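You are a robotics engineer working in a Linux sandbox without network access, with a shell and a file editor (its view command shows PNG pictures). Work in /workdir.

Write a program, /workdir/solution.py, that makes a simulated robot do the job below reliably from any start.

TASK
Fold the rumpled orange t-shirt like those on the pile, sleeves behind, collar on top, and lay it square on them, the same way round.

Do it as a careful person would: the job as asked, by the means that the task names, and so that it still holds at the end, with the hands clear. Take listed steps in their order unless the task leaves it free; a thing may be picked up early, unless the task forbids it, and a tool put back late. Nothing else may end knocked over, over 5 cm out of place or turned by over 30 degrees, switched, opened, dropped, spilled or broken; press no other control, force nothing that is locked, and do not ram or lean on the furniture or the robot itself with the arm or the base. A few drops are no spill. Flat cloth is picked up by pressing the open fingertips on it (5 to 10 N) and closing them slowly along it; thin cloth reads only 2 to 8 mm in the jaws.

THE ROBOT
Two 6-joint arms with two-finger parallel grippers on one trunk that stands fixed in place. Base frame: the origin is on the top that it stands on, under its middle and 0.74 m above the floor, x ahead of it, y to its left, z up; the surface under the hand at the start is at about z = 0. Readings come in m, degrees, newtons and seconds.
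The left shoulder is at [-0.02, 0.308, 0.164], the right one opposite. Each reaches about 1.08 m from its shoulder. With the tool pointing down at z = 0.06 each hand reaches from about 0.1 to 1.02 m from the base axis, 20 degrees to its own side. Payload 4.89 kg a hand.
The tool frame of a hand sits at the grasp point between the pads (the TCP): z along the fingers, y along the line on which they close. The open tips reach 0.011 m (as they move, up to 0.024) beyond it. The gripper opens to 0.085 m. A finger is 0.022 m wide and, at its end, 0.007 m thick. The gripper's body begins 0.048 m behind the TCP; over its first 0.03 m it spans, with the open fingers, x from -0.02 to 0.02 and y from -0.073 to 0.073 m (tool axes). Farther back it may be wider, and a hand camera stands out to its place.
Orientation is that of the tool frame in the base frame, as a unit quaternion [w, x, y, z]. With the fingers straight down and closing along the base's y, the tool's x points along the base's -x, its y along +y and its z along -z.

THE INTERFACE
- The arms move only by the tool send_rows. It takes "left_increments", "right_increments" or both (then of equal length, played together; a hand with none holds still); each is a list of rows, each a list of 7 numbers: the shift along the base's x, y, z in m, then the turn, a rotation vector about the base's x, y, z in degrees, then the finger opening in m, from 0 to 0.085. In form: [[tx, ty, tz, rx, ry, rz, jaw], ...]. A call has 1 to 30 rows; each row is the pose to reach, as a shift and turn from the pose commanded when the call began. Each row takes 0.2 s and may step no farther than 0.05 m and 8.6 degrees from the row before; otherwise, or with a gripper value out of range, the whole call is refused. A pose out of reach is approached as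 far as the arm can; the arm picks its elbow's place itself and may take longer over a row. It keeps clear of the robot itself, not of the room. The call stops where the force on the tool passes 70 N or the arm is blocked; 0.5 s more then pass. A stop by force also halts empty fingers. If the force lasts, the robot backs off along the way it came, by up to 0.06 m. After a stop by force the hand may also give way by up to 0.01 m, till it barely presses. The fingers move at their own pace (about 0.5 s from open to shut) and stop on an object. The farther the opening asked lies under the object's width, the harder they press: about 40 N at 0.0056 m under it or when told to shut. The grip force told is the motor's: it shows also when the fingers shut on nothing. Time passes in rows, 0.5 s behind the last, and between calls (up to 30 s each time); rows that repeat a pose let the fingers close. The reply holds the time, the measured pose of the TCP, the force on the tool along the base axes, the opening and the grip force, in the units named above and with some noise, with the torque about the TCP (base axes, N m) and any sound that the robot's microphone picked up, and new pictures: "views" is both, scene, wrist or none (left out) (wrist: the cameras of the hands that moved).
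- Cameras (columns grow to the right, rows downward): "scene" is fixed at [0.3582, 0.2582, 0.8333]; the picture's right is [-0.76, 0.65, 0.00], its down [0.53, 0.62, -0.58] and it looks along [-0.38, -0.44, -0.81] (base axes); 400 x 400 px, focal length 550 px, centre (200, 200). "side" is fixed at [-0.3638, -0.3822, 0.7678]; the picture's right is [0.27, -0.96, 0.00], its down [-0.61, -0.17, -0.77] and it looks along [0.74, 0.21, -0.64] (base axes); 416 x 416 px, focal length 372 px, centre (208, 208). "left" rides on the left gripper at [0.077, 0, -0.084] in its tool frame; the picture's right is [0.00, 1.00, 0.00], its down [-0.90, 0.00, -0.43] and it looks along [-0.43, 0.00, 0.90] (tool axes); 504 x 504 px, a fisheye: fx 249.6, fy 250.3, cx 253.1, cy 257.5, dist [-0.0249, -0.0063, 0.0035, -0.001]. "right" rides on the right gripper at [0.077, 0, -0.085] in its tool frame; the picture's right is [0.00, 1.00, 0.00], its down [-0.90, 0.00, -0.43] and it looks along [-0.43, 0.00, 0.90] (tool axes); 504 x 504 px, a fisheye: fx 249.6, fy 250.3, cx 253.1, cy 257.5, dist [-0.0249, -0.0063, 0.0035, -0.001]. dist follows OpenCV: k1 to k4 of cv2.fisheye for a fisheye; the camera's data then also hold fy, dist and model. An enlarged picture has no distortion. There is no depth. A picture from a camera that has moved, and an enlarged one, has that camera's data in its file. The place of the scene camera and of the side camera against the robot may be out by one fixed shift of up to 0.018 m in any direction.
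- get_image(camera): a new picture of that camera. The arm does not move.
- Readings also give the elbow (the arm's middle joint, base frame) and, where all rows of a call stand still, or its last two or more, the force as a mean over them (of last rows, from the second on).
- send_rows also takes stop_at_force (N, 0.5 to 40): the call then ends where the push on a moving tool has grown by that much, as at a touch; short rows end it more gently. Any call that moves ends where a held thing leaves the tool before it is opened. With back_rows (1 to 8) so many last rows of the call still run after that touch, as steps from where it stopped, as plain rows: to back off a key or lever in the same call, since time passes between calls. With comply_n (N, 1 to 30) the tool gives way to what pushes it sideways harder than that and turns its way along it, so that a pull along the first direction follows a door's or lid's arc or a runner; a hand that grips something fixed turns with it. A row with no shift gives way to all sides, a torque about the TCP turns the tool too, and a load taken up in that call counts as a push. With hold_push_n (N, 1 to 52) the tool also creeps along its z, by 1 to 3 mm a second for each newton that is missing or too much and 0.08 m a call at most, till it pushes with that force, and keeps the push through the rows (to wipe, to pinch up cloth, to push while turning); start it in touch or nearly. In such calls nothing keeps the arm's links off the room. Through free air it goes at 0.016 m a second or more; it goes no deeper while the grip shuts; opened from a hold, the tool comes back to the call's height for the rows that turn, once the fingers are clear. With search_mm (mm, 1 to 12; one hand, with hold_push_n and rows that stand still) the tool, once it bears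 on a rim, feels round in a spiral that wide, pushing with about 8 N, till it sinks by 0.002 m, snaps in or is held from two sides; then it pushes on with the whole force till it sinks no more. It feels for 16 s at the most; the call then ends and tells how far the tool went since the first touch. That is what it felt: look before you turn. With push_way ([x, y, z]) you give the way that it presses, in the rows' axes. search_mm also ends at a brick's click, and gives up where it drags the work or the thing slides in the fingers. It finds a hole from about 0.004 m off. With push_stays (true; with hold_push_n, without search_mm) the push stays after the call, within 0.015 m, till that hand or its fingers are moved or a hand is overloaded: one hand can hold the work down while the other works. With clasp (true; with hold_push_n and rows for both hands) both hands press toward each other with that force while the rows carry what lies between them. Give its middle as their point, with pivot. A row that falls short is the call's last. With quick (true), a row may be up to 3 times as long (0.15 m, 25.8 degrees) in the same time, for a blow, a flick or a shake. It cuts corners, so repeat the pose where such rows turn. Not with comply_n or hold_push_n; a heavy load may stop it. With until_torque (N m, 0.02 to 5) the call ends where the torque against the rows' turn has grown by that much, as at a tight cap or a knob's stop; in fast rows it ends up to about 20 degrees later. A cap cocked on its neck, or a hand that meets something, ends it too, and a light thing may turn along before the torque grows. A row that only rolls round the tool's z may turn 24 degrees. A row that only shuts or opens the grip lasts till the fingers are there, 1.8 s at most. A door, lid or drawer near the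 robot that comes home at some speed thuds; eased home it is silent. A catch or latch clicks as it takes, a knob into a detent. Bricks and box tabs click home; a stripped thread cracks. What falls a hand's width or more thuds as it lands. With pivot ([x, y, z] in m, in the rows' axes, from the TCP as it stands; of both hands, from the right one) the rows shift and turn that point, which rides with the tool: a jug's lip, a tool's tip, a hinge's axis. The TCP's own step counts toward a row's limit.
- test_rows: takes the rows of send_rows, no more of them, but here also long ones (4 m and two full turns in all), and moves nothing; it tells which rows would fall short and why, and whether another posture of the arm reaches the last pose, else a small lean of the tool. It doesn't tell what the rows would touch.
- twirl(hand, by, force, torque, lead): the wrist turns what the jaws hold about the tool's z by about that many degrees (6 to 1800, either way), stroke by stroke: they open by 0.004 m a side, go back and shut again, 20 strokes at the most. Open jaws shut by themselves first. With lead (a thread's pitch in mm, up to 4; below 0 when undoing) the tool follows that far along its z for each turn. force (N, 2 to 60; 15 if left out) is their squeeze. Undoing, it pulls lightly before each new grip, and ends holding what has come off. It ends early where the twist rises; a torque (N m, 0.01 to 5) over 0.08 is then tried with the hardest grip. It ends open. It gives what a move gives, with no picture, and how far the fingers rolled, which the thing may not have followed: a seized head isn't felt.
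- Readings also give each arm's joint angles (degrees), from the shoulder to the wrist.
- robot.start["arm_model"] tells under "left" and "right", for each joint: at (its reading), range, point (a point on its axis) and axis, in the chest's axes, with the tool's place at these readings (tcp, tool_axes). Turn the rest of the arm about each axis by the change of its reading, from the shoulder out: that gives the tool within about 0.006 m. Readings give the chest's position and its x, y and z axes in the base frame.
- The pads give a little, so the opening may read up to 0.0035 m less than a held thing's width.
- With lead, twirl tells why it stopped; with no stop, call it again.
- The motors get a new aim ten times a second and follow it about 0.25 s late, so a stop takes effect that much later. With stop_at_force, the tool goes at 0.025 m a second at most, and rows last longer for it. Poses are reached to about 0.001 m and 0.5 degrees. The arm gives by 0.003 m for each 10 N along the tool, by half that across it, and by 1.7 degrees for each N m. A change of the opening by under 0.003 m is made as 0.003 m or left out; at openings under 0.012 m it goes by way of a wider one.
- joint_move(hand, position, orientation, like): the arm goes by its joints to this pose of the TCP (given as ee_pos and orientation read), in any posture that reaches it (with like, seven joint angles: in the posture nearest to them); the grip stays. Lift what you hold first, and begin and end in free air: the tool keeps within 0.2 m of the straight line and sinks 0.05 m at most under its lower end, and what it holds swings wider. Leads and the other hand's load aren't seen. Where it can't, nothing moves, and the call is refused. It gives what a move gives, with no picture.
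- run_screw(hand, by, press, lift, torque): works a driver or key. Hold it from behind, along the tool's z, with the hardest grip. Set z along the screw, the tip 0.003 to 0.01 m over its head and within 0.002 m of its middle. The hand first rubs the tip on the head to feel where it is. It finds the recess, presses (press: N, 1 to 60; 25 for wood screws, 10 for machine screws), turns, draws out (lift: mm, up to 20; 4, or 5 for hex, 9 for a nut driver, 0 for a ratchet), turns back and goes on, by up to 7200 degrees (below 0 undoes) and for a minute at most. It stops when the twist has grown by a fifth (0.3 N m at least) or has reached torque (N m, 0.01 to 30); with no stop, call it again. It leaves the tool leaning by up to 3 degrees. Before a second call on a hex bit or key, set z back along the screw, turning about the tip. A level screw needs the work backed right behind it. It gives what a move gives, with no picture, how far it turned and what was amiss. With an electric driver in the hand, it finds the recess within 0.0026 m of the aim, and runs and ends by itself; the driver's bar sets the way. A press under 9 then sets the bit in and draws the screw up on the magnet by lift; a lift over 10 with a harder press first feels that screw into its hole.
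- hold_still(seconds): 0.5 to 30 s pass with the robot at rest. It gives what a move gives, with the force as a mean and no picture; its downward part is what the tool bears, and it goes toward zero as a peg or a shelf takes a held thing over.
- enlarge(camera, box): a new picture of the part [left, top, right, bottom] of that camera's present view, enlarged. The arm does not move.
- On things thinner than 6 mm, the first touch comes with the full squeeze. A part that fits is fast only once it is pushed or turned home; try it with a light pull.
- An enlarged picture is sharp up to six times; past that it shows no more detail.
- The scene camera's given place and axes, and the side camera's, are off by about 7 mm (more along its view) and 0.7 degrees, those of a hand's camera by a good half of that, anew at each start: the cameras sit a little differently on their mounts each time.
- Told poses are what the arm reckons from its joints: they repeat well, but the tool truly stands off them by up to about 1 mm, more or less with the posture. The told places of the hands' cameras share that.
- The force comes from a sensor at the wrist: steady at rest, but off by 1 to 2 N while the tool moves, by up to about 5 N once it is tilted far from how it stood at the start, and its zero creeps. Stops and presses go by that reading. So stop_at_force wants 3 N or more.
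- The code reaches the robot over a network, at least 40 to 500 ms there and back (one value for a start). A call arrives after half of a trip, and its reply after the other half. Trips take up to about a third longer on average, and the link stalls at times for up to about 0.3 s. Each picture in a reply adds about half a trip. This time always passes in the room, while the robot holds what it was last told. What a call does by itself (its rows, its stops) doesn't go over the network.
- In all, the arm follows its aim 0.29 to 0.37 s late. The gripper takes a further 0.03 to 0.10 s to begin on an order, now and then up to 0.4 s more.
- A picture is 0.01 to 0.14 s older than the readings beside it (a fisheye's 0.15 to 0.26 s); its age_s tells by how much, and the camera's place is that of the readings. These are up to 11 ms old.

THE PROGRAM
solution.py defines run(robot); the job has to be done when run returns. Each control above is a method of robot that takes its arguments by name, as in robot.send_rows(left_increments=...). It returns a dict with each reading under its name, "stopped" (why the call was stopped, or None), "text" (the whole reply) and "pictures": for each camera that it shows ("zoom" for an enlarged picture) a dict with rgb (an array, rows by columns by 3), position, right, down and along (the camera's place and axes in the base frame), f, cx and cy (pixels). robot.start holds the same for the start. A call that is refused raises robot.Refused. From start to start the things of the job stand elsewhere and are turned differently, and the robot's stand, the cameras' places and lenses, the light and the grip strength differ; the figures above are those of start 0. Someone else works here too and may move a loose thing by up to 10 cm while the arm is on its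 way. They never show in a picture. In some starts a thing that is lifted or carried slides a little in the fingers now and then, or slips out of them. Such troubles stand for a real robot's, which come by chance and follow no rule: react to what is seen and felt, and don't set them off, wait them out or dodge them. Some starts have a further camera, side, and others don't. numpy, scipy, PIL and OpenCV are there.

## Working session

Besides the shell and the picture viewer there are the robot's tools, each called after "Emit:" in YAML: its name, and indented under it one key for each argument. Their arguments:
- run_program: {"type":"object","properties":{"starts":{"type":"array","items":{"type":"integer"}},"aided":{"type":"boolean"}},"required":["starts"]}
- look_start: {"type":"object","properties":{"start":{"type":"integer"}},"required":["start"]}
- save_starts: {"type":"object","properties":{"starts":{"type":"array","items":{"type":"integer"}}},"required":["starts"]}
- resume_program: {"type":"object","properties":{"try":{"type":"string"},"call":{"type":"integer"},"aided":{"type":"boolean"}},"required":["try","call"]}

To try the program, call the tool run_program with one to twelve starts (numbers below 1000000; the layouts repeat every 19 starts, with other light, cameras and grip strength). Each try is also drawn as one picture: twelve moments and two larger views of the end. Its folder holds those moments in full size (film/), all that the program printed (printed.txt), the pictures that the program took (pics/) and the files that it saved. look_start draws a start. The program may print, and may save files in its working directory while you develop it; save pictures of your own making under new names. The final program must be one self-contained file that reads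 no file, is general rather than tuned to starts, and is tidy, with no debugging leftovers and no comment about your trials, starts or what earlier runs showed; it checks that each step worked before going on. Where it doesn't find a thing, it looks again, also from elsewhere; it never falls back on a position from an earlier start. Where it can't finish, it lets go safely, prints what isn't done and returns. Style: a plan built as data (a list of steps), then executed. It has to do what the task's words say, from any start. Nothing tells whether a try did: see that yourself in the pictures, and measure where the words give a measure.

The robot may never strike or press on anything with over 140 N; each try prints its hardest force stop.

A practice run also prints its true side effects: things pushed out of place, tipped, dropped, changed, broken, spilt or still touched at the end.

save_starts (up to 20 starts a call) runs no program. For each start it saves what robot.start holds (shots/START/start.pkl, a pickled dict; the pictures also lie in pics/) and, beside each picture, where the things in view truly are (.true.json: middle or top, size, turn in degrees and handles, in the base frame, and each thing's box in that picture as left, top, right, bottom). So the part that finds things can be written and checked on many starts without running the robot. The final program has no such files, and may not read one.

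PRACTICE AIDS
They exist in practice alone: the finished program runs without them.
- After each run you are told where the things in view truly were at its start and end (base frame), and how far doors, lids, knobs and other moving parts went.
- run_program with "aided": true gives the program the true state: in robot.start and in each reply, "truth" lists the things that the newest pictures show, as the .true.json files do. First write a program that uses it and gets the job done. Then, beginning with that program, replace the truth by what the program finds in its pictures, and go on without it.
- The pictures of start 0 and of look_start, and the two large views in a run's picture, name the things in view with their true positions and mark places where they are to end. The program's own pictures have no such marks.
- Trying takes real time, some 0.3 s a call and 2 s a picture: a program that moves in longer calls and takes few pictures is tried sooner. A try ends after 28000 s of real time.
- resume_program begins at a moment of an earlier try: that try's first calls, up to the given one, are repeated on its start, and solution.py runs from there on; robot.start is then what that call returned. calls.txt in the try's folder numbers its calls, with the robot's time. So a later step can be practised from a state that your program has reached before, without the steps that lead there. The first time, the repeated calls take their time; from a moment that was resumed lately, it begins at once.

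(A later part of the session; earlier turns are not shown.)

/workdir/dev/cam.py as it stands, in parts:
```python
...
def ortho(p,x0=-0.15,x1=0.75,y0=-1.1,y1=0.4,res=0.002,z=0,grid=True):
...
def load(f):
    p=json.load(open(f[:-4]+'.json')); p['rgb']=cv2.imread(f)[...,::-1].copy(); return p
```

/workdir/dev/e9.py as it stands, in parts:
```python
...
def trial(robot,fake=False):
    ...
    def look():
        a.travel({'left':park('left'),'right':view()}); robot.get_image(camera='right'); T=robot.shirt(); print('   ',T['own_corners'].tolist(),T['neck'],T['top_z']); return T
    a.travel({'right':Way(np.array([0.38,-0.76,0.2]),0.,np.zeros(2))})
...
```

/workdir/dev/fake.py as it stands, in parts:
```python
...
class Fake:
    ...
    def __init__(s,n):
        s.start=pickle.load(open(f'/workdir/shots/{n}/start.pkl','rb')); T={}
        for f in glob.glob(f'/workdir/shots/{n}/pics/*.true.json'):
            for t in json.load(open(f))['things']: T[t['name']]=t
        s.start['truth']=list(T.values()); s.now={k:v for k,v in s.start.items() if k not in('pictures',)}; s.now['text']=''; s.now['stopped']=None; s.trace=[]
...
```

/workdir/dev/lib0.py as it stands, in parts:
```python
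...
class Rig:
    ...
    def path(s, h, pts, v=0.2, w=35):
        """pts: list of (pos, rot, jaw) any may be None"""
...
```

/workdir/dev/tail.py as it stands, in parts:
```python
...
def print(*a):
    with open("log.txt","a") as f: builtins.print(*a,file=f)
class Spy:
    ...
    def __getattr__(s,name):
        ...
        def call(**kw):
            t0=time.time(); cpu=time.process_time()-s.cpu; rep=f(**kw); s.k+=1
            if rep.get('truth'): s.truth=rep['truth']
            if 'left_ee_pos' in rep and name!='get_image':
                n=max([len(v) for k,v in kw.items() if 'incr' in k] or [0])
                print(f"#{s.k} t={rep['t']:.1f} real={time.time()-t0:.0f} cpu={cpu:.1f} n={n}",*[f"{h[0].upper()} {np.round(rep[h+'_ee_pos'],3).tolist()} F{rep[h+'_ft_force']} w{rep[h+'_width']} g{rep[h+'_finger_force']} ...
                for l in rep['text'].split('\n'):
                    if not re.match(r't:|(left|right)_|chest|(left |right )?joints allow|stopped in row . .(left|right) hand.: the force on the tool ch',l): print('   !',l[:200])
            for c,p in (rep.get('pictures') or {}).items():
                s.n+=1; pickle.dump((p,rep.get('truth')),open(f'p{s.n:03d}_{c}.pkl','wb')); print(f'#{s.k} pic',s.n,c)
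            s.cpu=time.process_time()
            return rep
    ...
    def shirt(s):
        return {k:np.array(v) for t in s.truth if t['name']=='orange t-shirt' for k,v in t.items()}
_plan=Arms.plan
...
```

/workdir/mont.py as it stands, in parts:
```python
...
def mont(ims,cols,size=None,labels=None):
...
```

View /workdir/v/a.png

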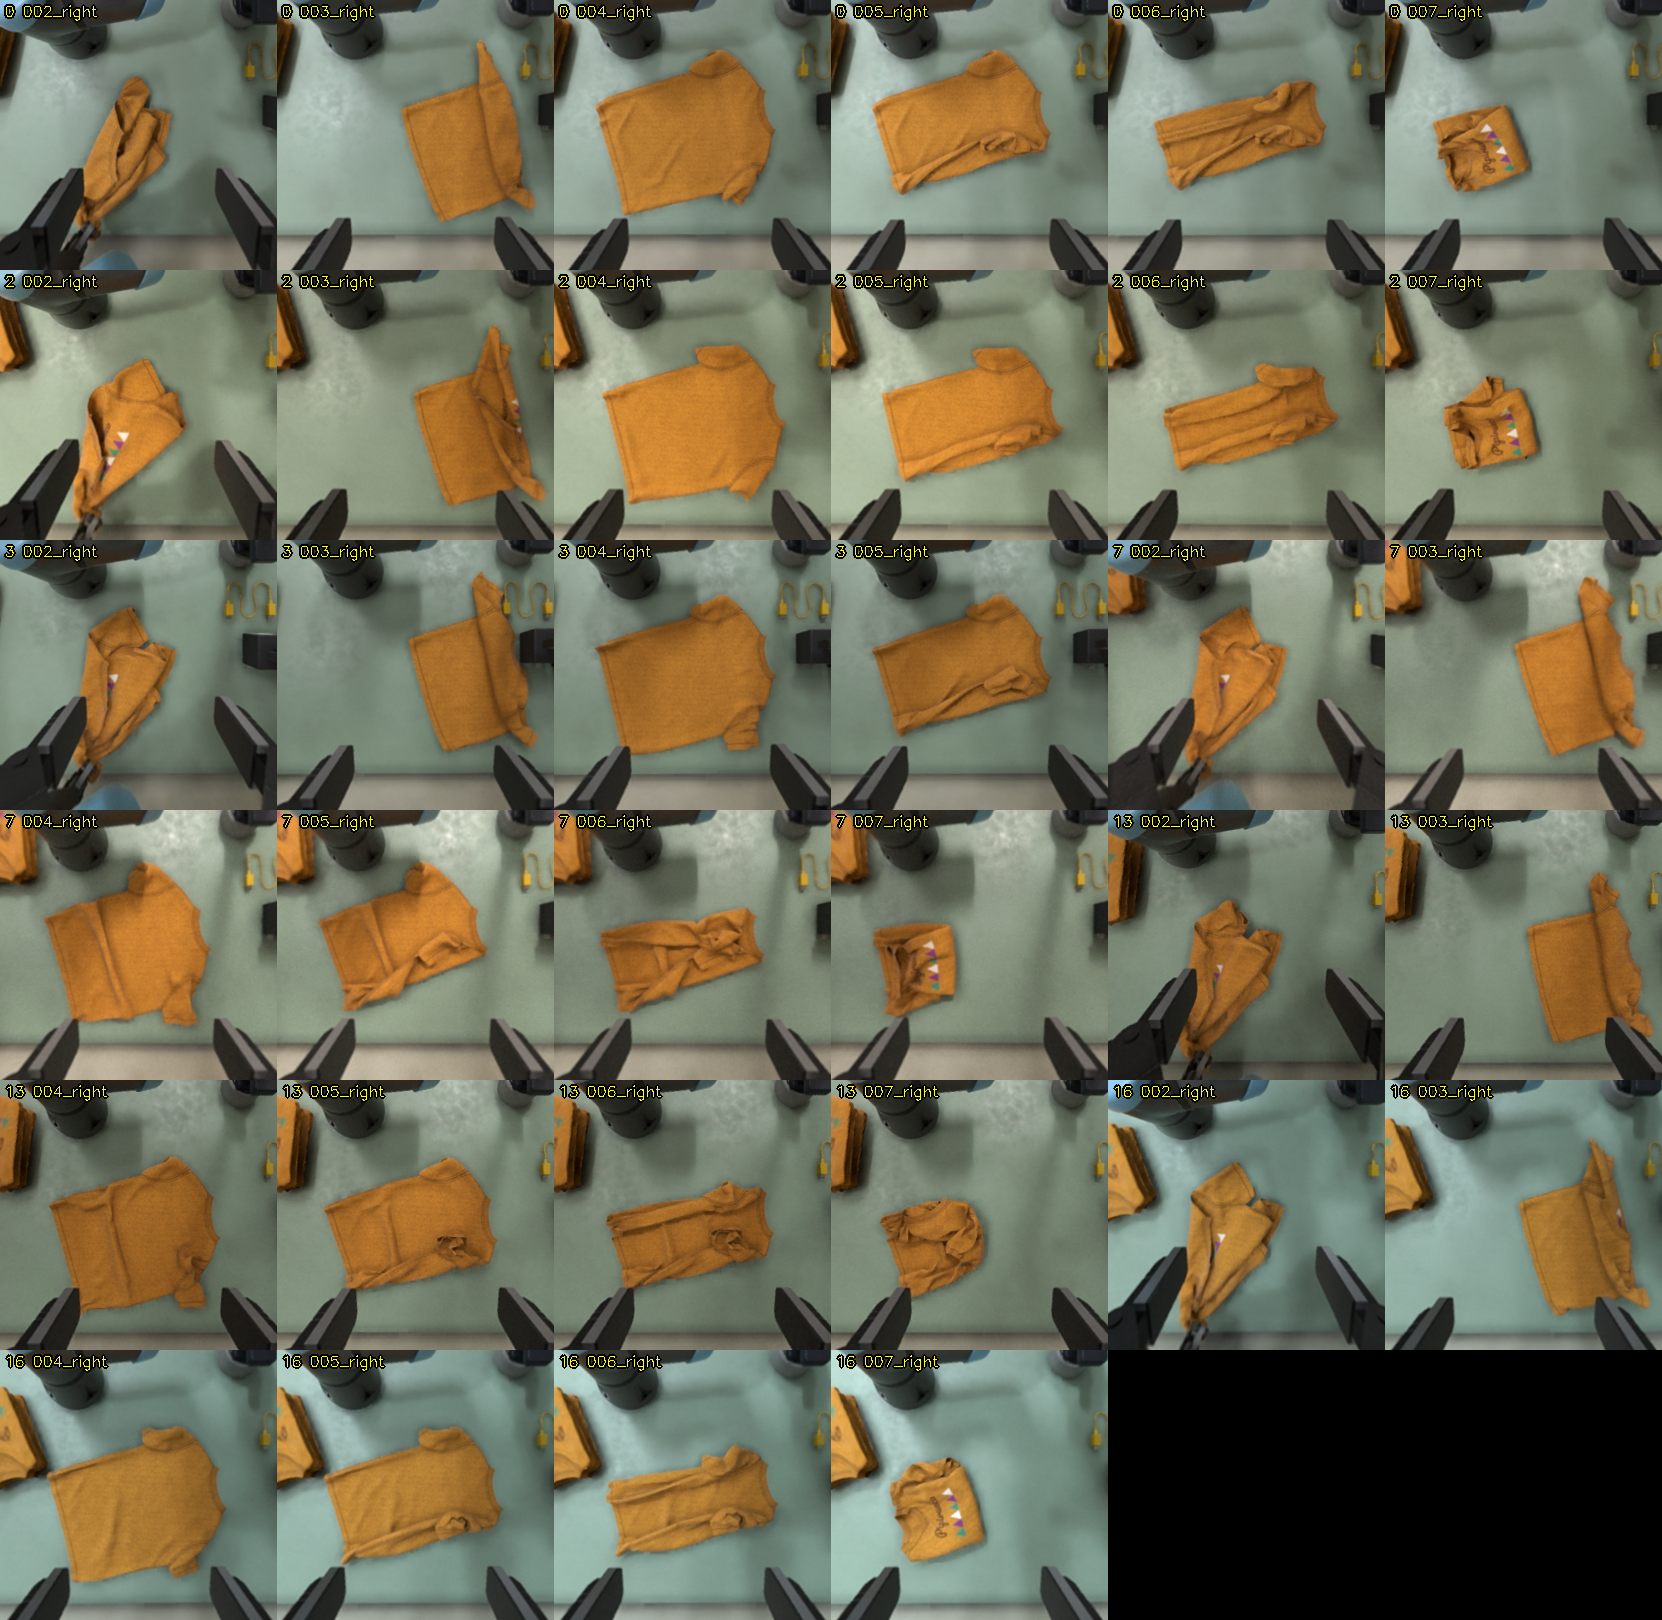

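View /workdir/start0/pics/000_scene.png

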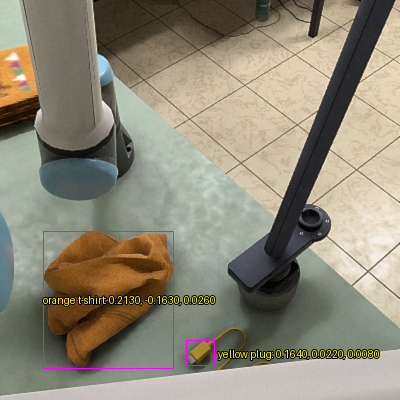

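View /workdir/start0/pics/000_side.png

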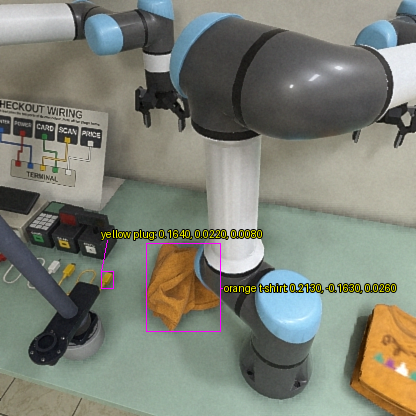

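```bash
cd /workdir; cat > /tmp/v1.py <<'E'
import sys,glob,os; sys.path[:0]=['/workdir/dev','/workdir']
from cam import *; from mont import mont
ims=[];l=[]
for d in sorted(glob.glob('runs/01[01]_*')):
    p,T=pickle.load(open(d+'/p002_right.pkl','rb'))
    box=(0.02,0.5,-0.42,0.02); r=0.0012
    im=ortho(p,*box,r,z=0.005,grid=False)
    t=[t for t in T if t['name']=='orange t-shirt'][0]
    for k,c in enumerate(t['own_corners']+[t['neck']]):
        q=(int((c[1]-box[2])/r),int((c[0]-box[0])/r)); cv2.circle(im,q,3,(255,0,0),-1); cv2.putText(im,'%d %.0f'%(k,c[2]*1000),q,0,.45,(255,255,255))
    ims.append(im); l.append(d[5:])
cv2.imwrite('v/a.png',mont(ims,4,None,l))
ims=[];l=[]
for d in sorted(glob.glob('runs/010_*')):
    p,T=pickle.load(open(d+'/p001_right.pkl','rb'))
    t=max([t for t in T if 'folded' in t['name']],key=lambda t:t['centre'][2]); c=t['centre']
    print(d,[(t['centre'],t['yaw'],t['size']) for t in T if 'folded' in t['name']])
    box=(c[0]-.2,c[0]+.2,c[1]-.2,c[1]+.2); r=0.0008
    im=ortho(p,*box,r,z=0.062,grid=False)
    cv2.polylines(im,[cv2.boxPoints(((250,250),(0.229/r,0.189/r),-t['yaw'])).astype(np.int32)],True,(255,0,0))
    ims.append(im); l.append(d[5:])
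cv2.imwrite('v/b.png',mont(ims,3,None,l))
print(t)
E
python3 /tmp/v1.py
```

```text
runs/010_start0 [([0.121, -0.683, 0.052], -106.0, [0.189, 0.229, 0.021]), ([0.129, -0.691, 0.031], -105.0, [0.189, 0.229, 0.021]), ([0.125, -0.683, 0.01], -107.0, [0.189, 0.229, 0.021])]
runs/010_start13 [([0.159, -0.631, 0.052], -98.0, [0.189, 0.229, 0.021]), ([0.169, -0.64, 0.031], -97.0, [0.189, 0.229, 0.021]), ([0.163, -0.636, 0.01], -100.0, [0.189, 0.229, 0.021])]
runs/010_start16 [([0.226, -0.602, 0.052], -71.0, [0.189, 0.229, 0.021]), ([0.237, -0.601, 0.031], -70.0, [0.189, 0.229, 0.021]), ([0.23, -0.596, 0.01], -73.0, [0.189, 0.229, 0.021])]
runs/010_start2 [([0.146, -0.652, 0.052], -75.0, [0.189, 0.229, 0.021]), ([0.158, -0.649, 0.031], -74.0, [0.189, 0.229, 0.021]), ([0.151, -0.643, 0.01], -77.0, [0.189, 0.229, 0.021])]
runs/010_start3 [([0.17, -0.738, 0.052], -104.0, [0.189, 0.229, 0.021]), ([0.179, -0.748, 0.031], -103.0, [0.189, 0.229, 0.021]), ([0.174, -0.739, 0.01], -105.0, [0.189, 0.229, 0.021])]
runs/010_start7 [([0.063, -0.622, 0.052], -89.0, [0.189, 0.229, 0.021]), ([0.076, -0.622, 0.031], -88.0, [0.189, 0.229, 0.021]), ([0.067, -0.619, 0.01], -90.0, [0.189, 0.229, 0.021])]Traceback (most recent call last):
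  File "/tmp/v1.py", line 22, in <module>
    cv2.imwrite('v/b.png',mont(ims,3,None,l))
                          ~~~~^^^^^^^^^^^^^^
  File "/workdir/mont.py", line 13, in mont
    return np.vstack([np.hstack(out[i:i+cols]) for i in range(0,len(out),cols)])
           ~~~~~~~~~^^^^^^^^^^^^^^^^^^^^^^^^^^^^^^^^^^^^^^^^^^^^^^^^^^^^^^^^^^^^
    return _nx.concatenate(arrs, 0, dtype=dtype, casting=casting)
           ~~~~~~~~~~~~~~~^^^^^^^^^^^^^^^^^^^^^^^^^^^^^^^^^^^^^^^
ValueError: all the input array dimensions except for the concatenation axis must match exactly, but along dimension 1, the array at index 0 has size 1501 and the array at index 1 has size 1502
```

View /workdir/v/a.png

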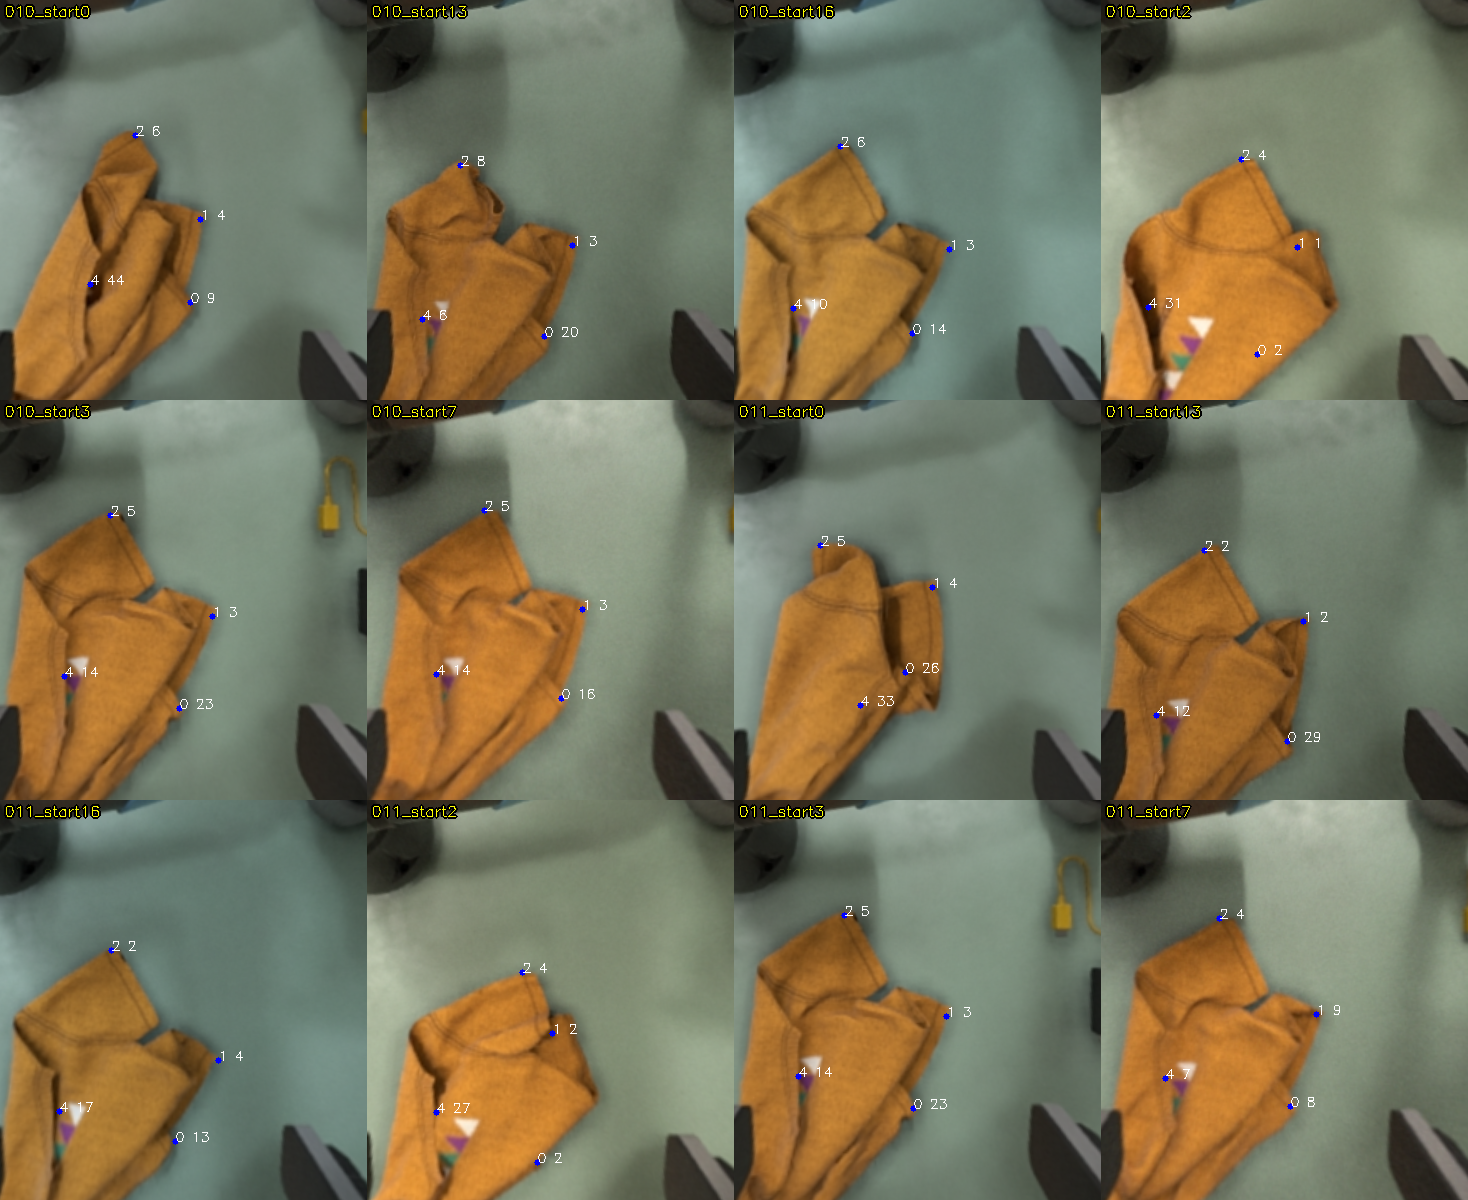

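View /workdir/v/b.png

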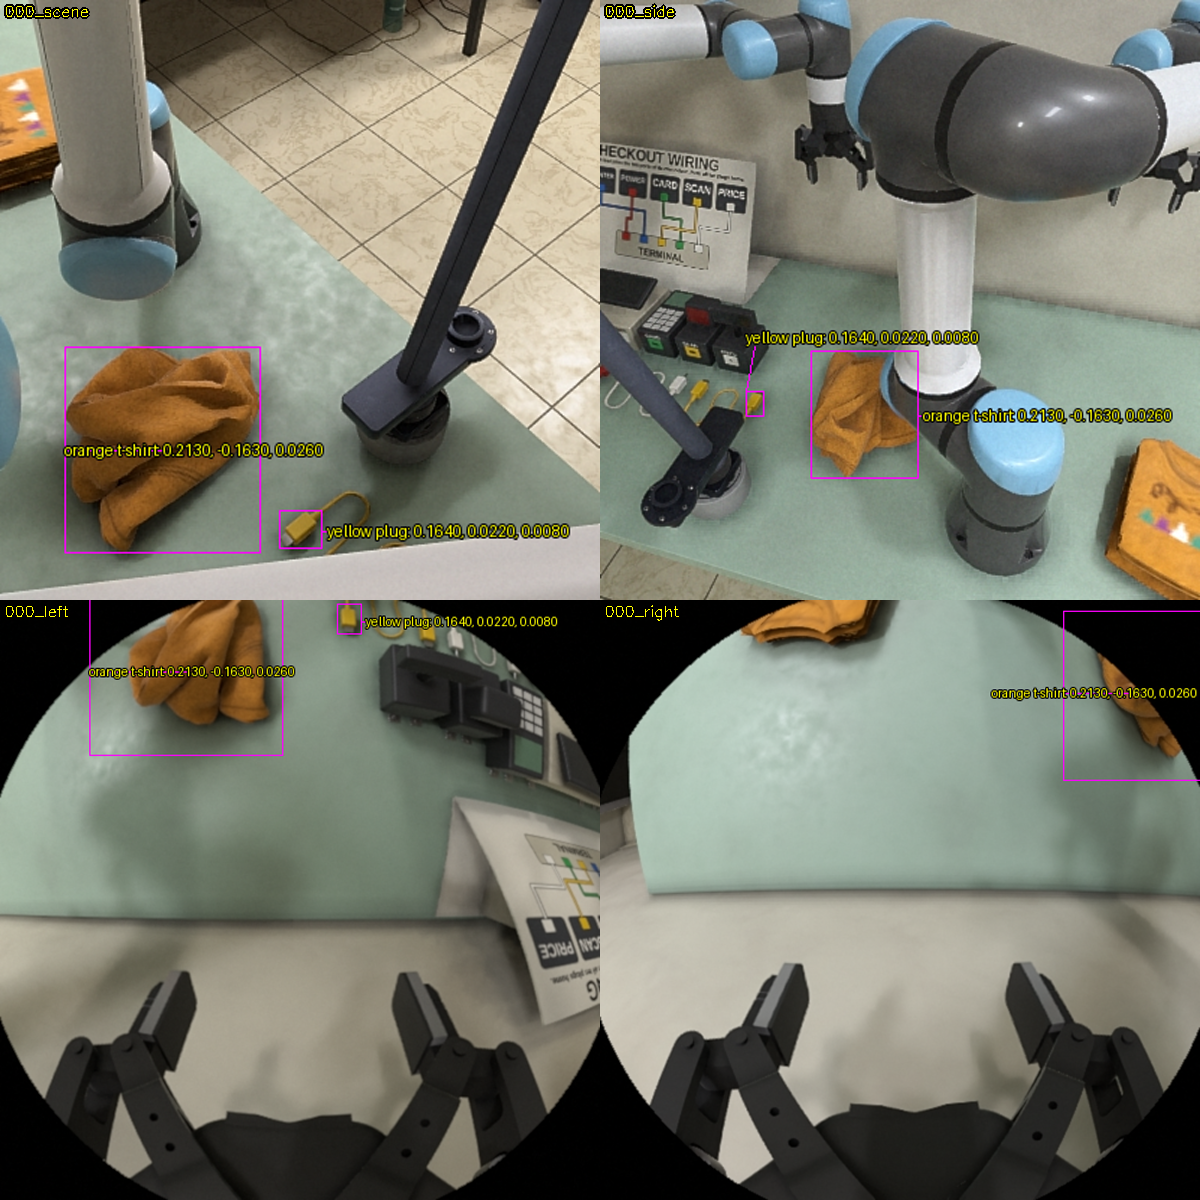

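```bash
cd /workdir; cat > mont.py <<'E'
import cv2, numpy as np
def mont(ims,cols,size=None,labels=None):
    out=[]
    if size: ims=[cv2.resize(i,(size,int(size*i.shape[0]/i.shape[1]))) for i in ims]
    H=max(i.shape[0] for i in ims); W=max(i.shape[1] for i in ims)
    for k,i in enumerate(ims):
        o=np.zeros((H,W,3),np.uint8); o[:i.shape[0],:i.shape[1]]=i
        if labels:
            cv2.putText(o,labels[k],(2,14),0,.45,(0,0,0),3); cv2.putText(o,labels[k],(2,14),0,.45,(0,255,255),1)
        out.append(o)
    while len(out)%cols: out.append(np.zeros((H,W,3),np.uint8))
    return np.vstack([np.hstack(out[i:i+cols]) for i in range(0,len(out),cols)])
E
python3 /tmp/v1.py | tail -1
```

```text
{'name': 'folded orange t-shirt', 'centre': [0.063, -0.622, 0.052], 'size': [0.189, 0.229, 0.021], 'yaw': -89.0, 'tilt': 0, 'foot_top_z': [0.042, 0.062]}
```

View /workdir/v/b.png

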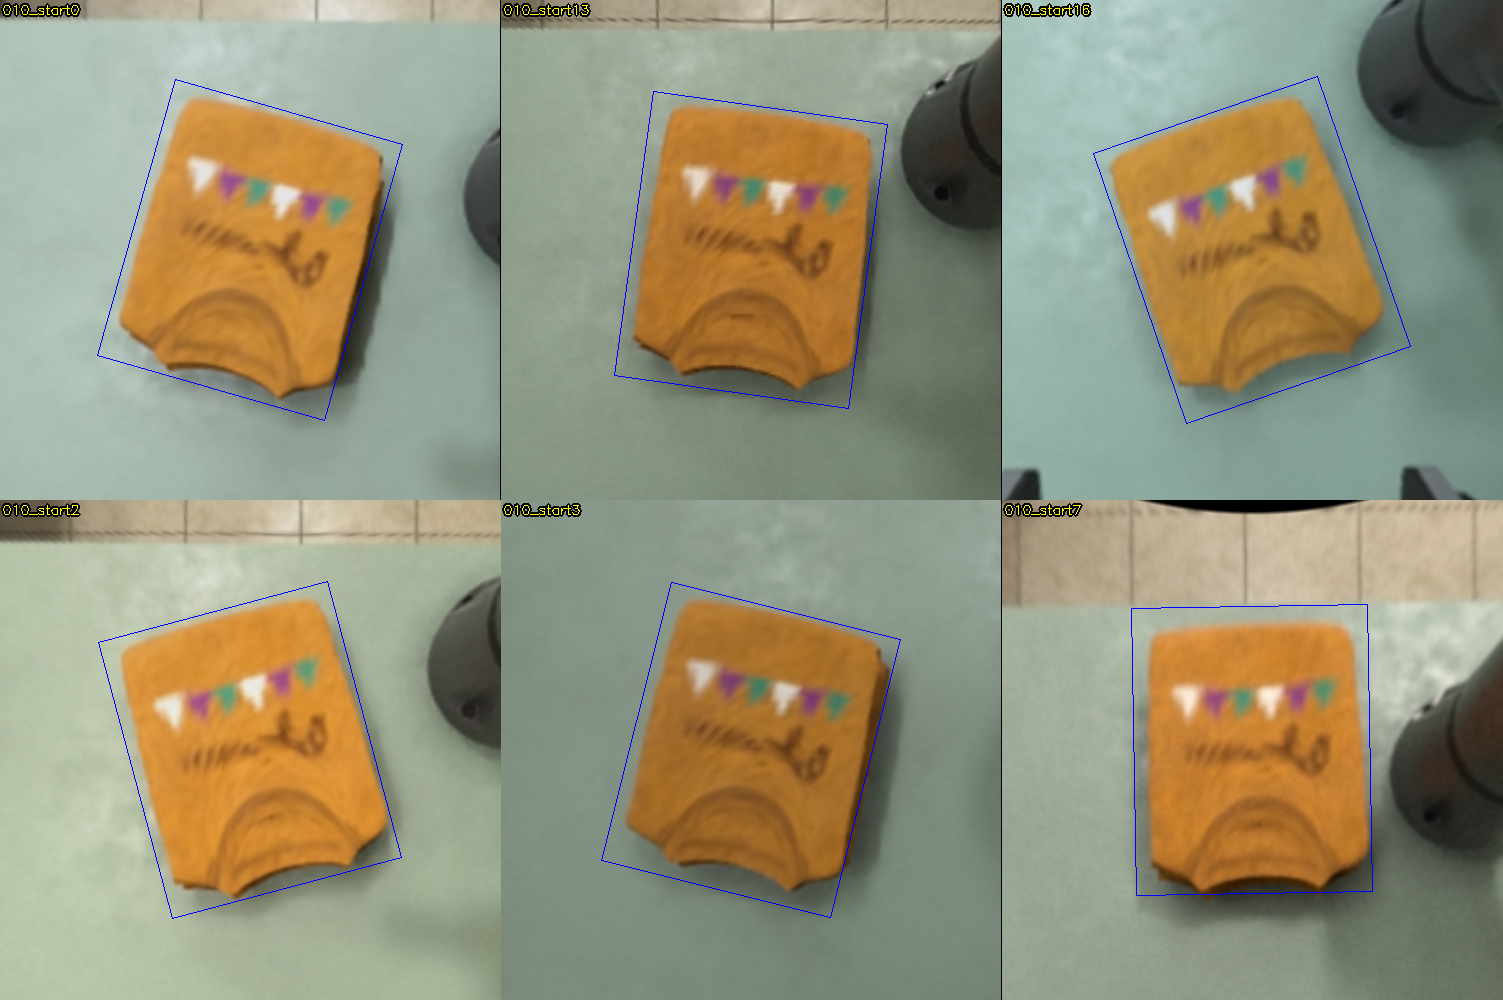

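```bash
cd /workdir; cat > /tmp/v2.py <<'E'
import sys,glob,os; sys.path[:0]=['/workdir/dev','/workdir']
from cam import *; from mont import mont
ims=[];l=[]
for n in range(19):
    s=pickle.load(open(f'shots/{n}/start.pkl','rb')); p=s['pictures']['left']
    t=[t for f in glob.glob(f'shots/{n}/pics/*.true.json') for t in json.load(open(f))['things'] if t['name']=='orange t-shirt'][0]
    c=t['centre']; box=(c[0]-.16,c[0]+.2,c[1]-.18,c[1]+.18); r=0.0012
    im=ortho(p,*box,r,z=0.005,grid=False)
    for k,c in enumerate(t['own_corners']+[t['neck']]):
        q=(int((c[1]-box[2])/r),int((c[0]-box[0])/r)); cv2.circle(im,q,3,(255,0,0),-1); cv2.putText(im,'%d %.0f'%(k,c[2]*1000),q,0,.45,(255,255,255))
    ims.append(im); l.append('%d %.2f %.2f'%(n,*t['centre'][:2]))
    print(n,np.round(s['left_ee_pos'],2),np.round(s['right_ee_pos'],2),list(s['pictures']))
cv2.imwrite('v/a.png',mont(ims,5,None,l))
print(t)
E
python3 /tmp/v2.py; ls runs/00[5-9]_start0/*.pkl | head -30 | tr '\n' ' '
```

```text
0 [ 0.47 -0.04  0.3 ] [ 0.51 -0.57  0.31] ['scene', 'right', 'left', 'side']
1 [ 0.39 -0.05  0.3 ] [ 0.4  -0.52  0.27] ['scene', 'right', 'left', 'side']
2 [ 0.38 -0.05  0.31] [ 0.53 -0.56  0.27] ['scene', 'right', 'left', 'side']
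3 [ 0.39 -0.03  0.33] [ 0.43 -0.5   0.33] ['scene', 'right', 'left', 'side']
4 [ 0.47 -0.08  0.26] [ 0.39 -0.48  0.3 ] ['scene', 'right', 'left', 'side']
5 [ 0.39 -0.05  0.35] [ 0.37 -0.48  0.32] ['scene', 'right', 'left', 'side']
6 [ 0.47 -0.04  0.3 ] [ 0.44 -0.56  0.33] ['scene', 'right', 'left', 'side']
7 [ 0.47 -0.06  0.28] [ 0.4  -0.55  0.28] ['scene', 'right', 'left', 'side']
8 [ 0.39 -0.03  0.34] [ 0.54 -0.58  0.31] ['scene', 'right', 'left', 'side']
9 [ 0.39 -0.03  0.34] [ 0.45 -0.48  0.33] ['scene', 'right', 'left', 'side']
10 [ 0.47 -0.09  0.33] [ 0.5  -0.64  0.27] ['scene', 'right', 'left', 'side']
11 [ 0.39 -0.04  0.36] [ 0.45 -0.51  0.29] ['scene', 'right', 'left', 'side']
12 [ 0.47 -0.    0.28] [ 0.42 -0.45  0.36] ['scene', 'right', 'left', 'side']
13 [0.47 0.   0.27] [ 0.46 -0.5   0.27] ['scene', 'right', 'left', 'side']
14 [ 0.47 -0.02  0.26] [ 0.34 -0.52  0.29] ['scene', 'right', 'left', 'side']
15 [ 0.56 -0.06  0.32] [ 0.47 -0.63  0.3 ] ['scene', 'right', 'left', 'side']
16 [ 0.38 -0.06  0.31] [ 0.5  -0.6   0.27] ['scene', 'right', 'left', 'side']
17 [ 0.56 -0.03  0.31] [ 0.37 -0.55  0.26] ['scene', 'right', 'left', 'side']
18 [ 0.47 -0.08  0.36] [ 0.42 -0.61  0.35] ['scene', 'right', 'left', 'side']
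{'name': 'orange t-shirt', 'centre': [0.093, -0.188, 0.026], 'corners': [[0.041, -0.293, 0.005], [0.161, -0.262, 0.031], [0.199, -0.104, 0.008], [-0.01, -0.138, 0.008]], 'top_z': 0.073, 'own_corners': [[0.102, -0.172, 0.001], [0.04, -0.197, 0.001], [0.001, -0.213, 0.005], [0.176, -0.134, 0.001]], 'lies_open': 0.24, 'neck': [-0.021, -0.171, 0.001], 'box': [127, 238, 198, 308]}
runs/007_start0/p001_left.pkl runs/007_start0/p002_left.pkl runs/007_start0/p003_side.pkl runs/007_start0/p004_scene.pkl runs/007_start0/p005_left.pkl runs/007_start0/q.pkl runs/008_start0/p001_right.pkl runs/008_start0/p002_right.pkl runs/008_start0/p003_right.pkl runs/009_start0/p001_right.pkl runs/009_start0/p002_right.pkl runs/009_start0/p003_right.pkl runs/009_start0/p004_right.pkl 
```

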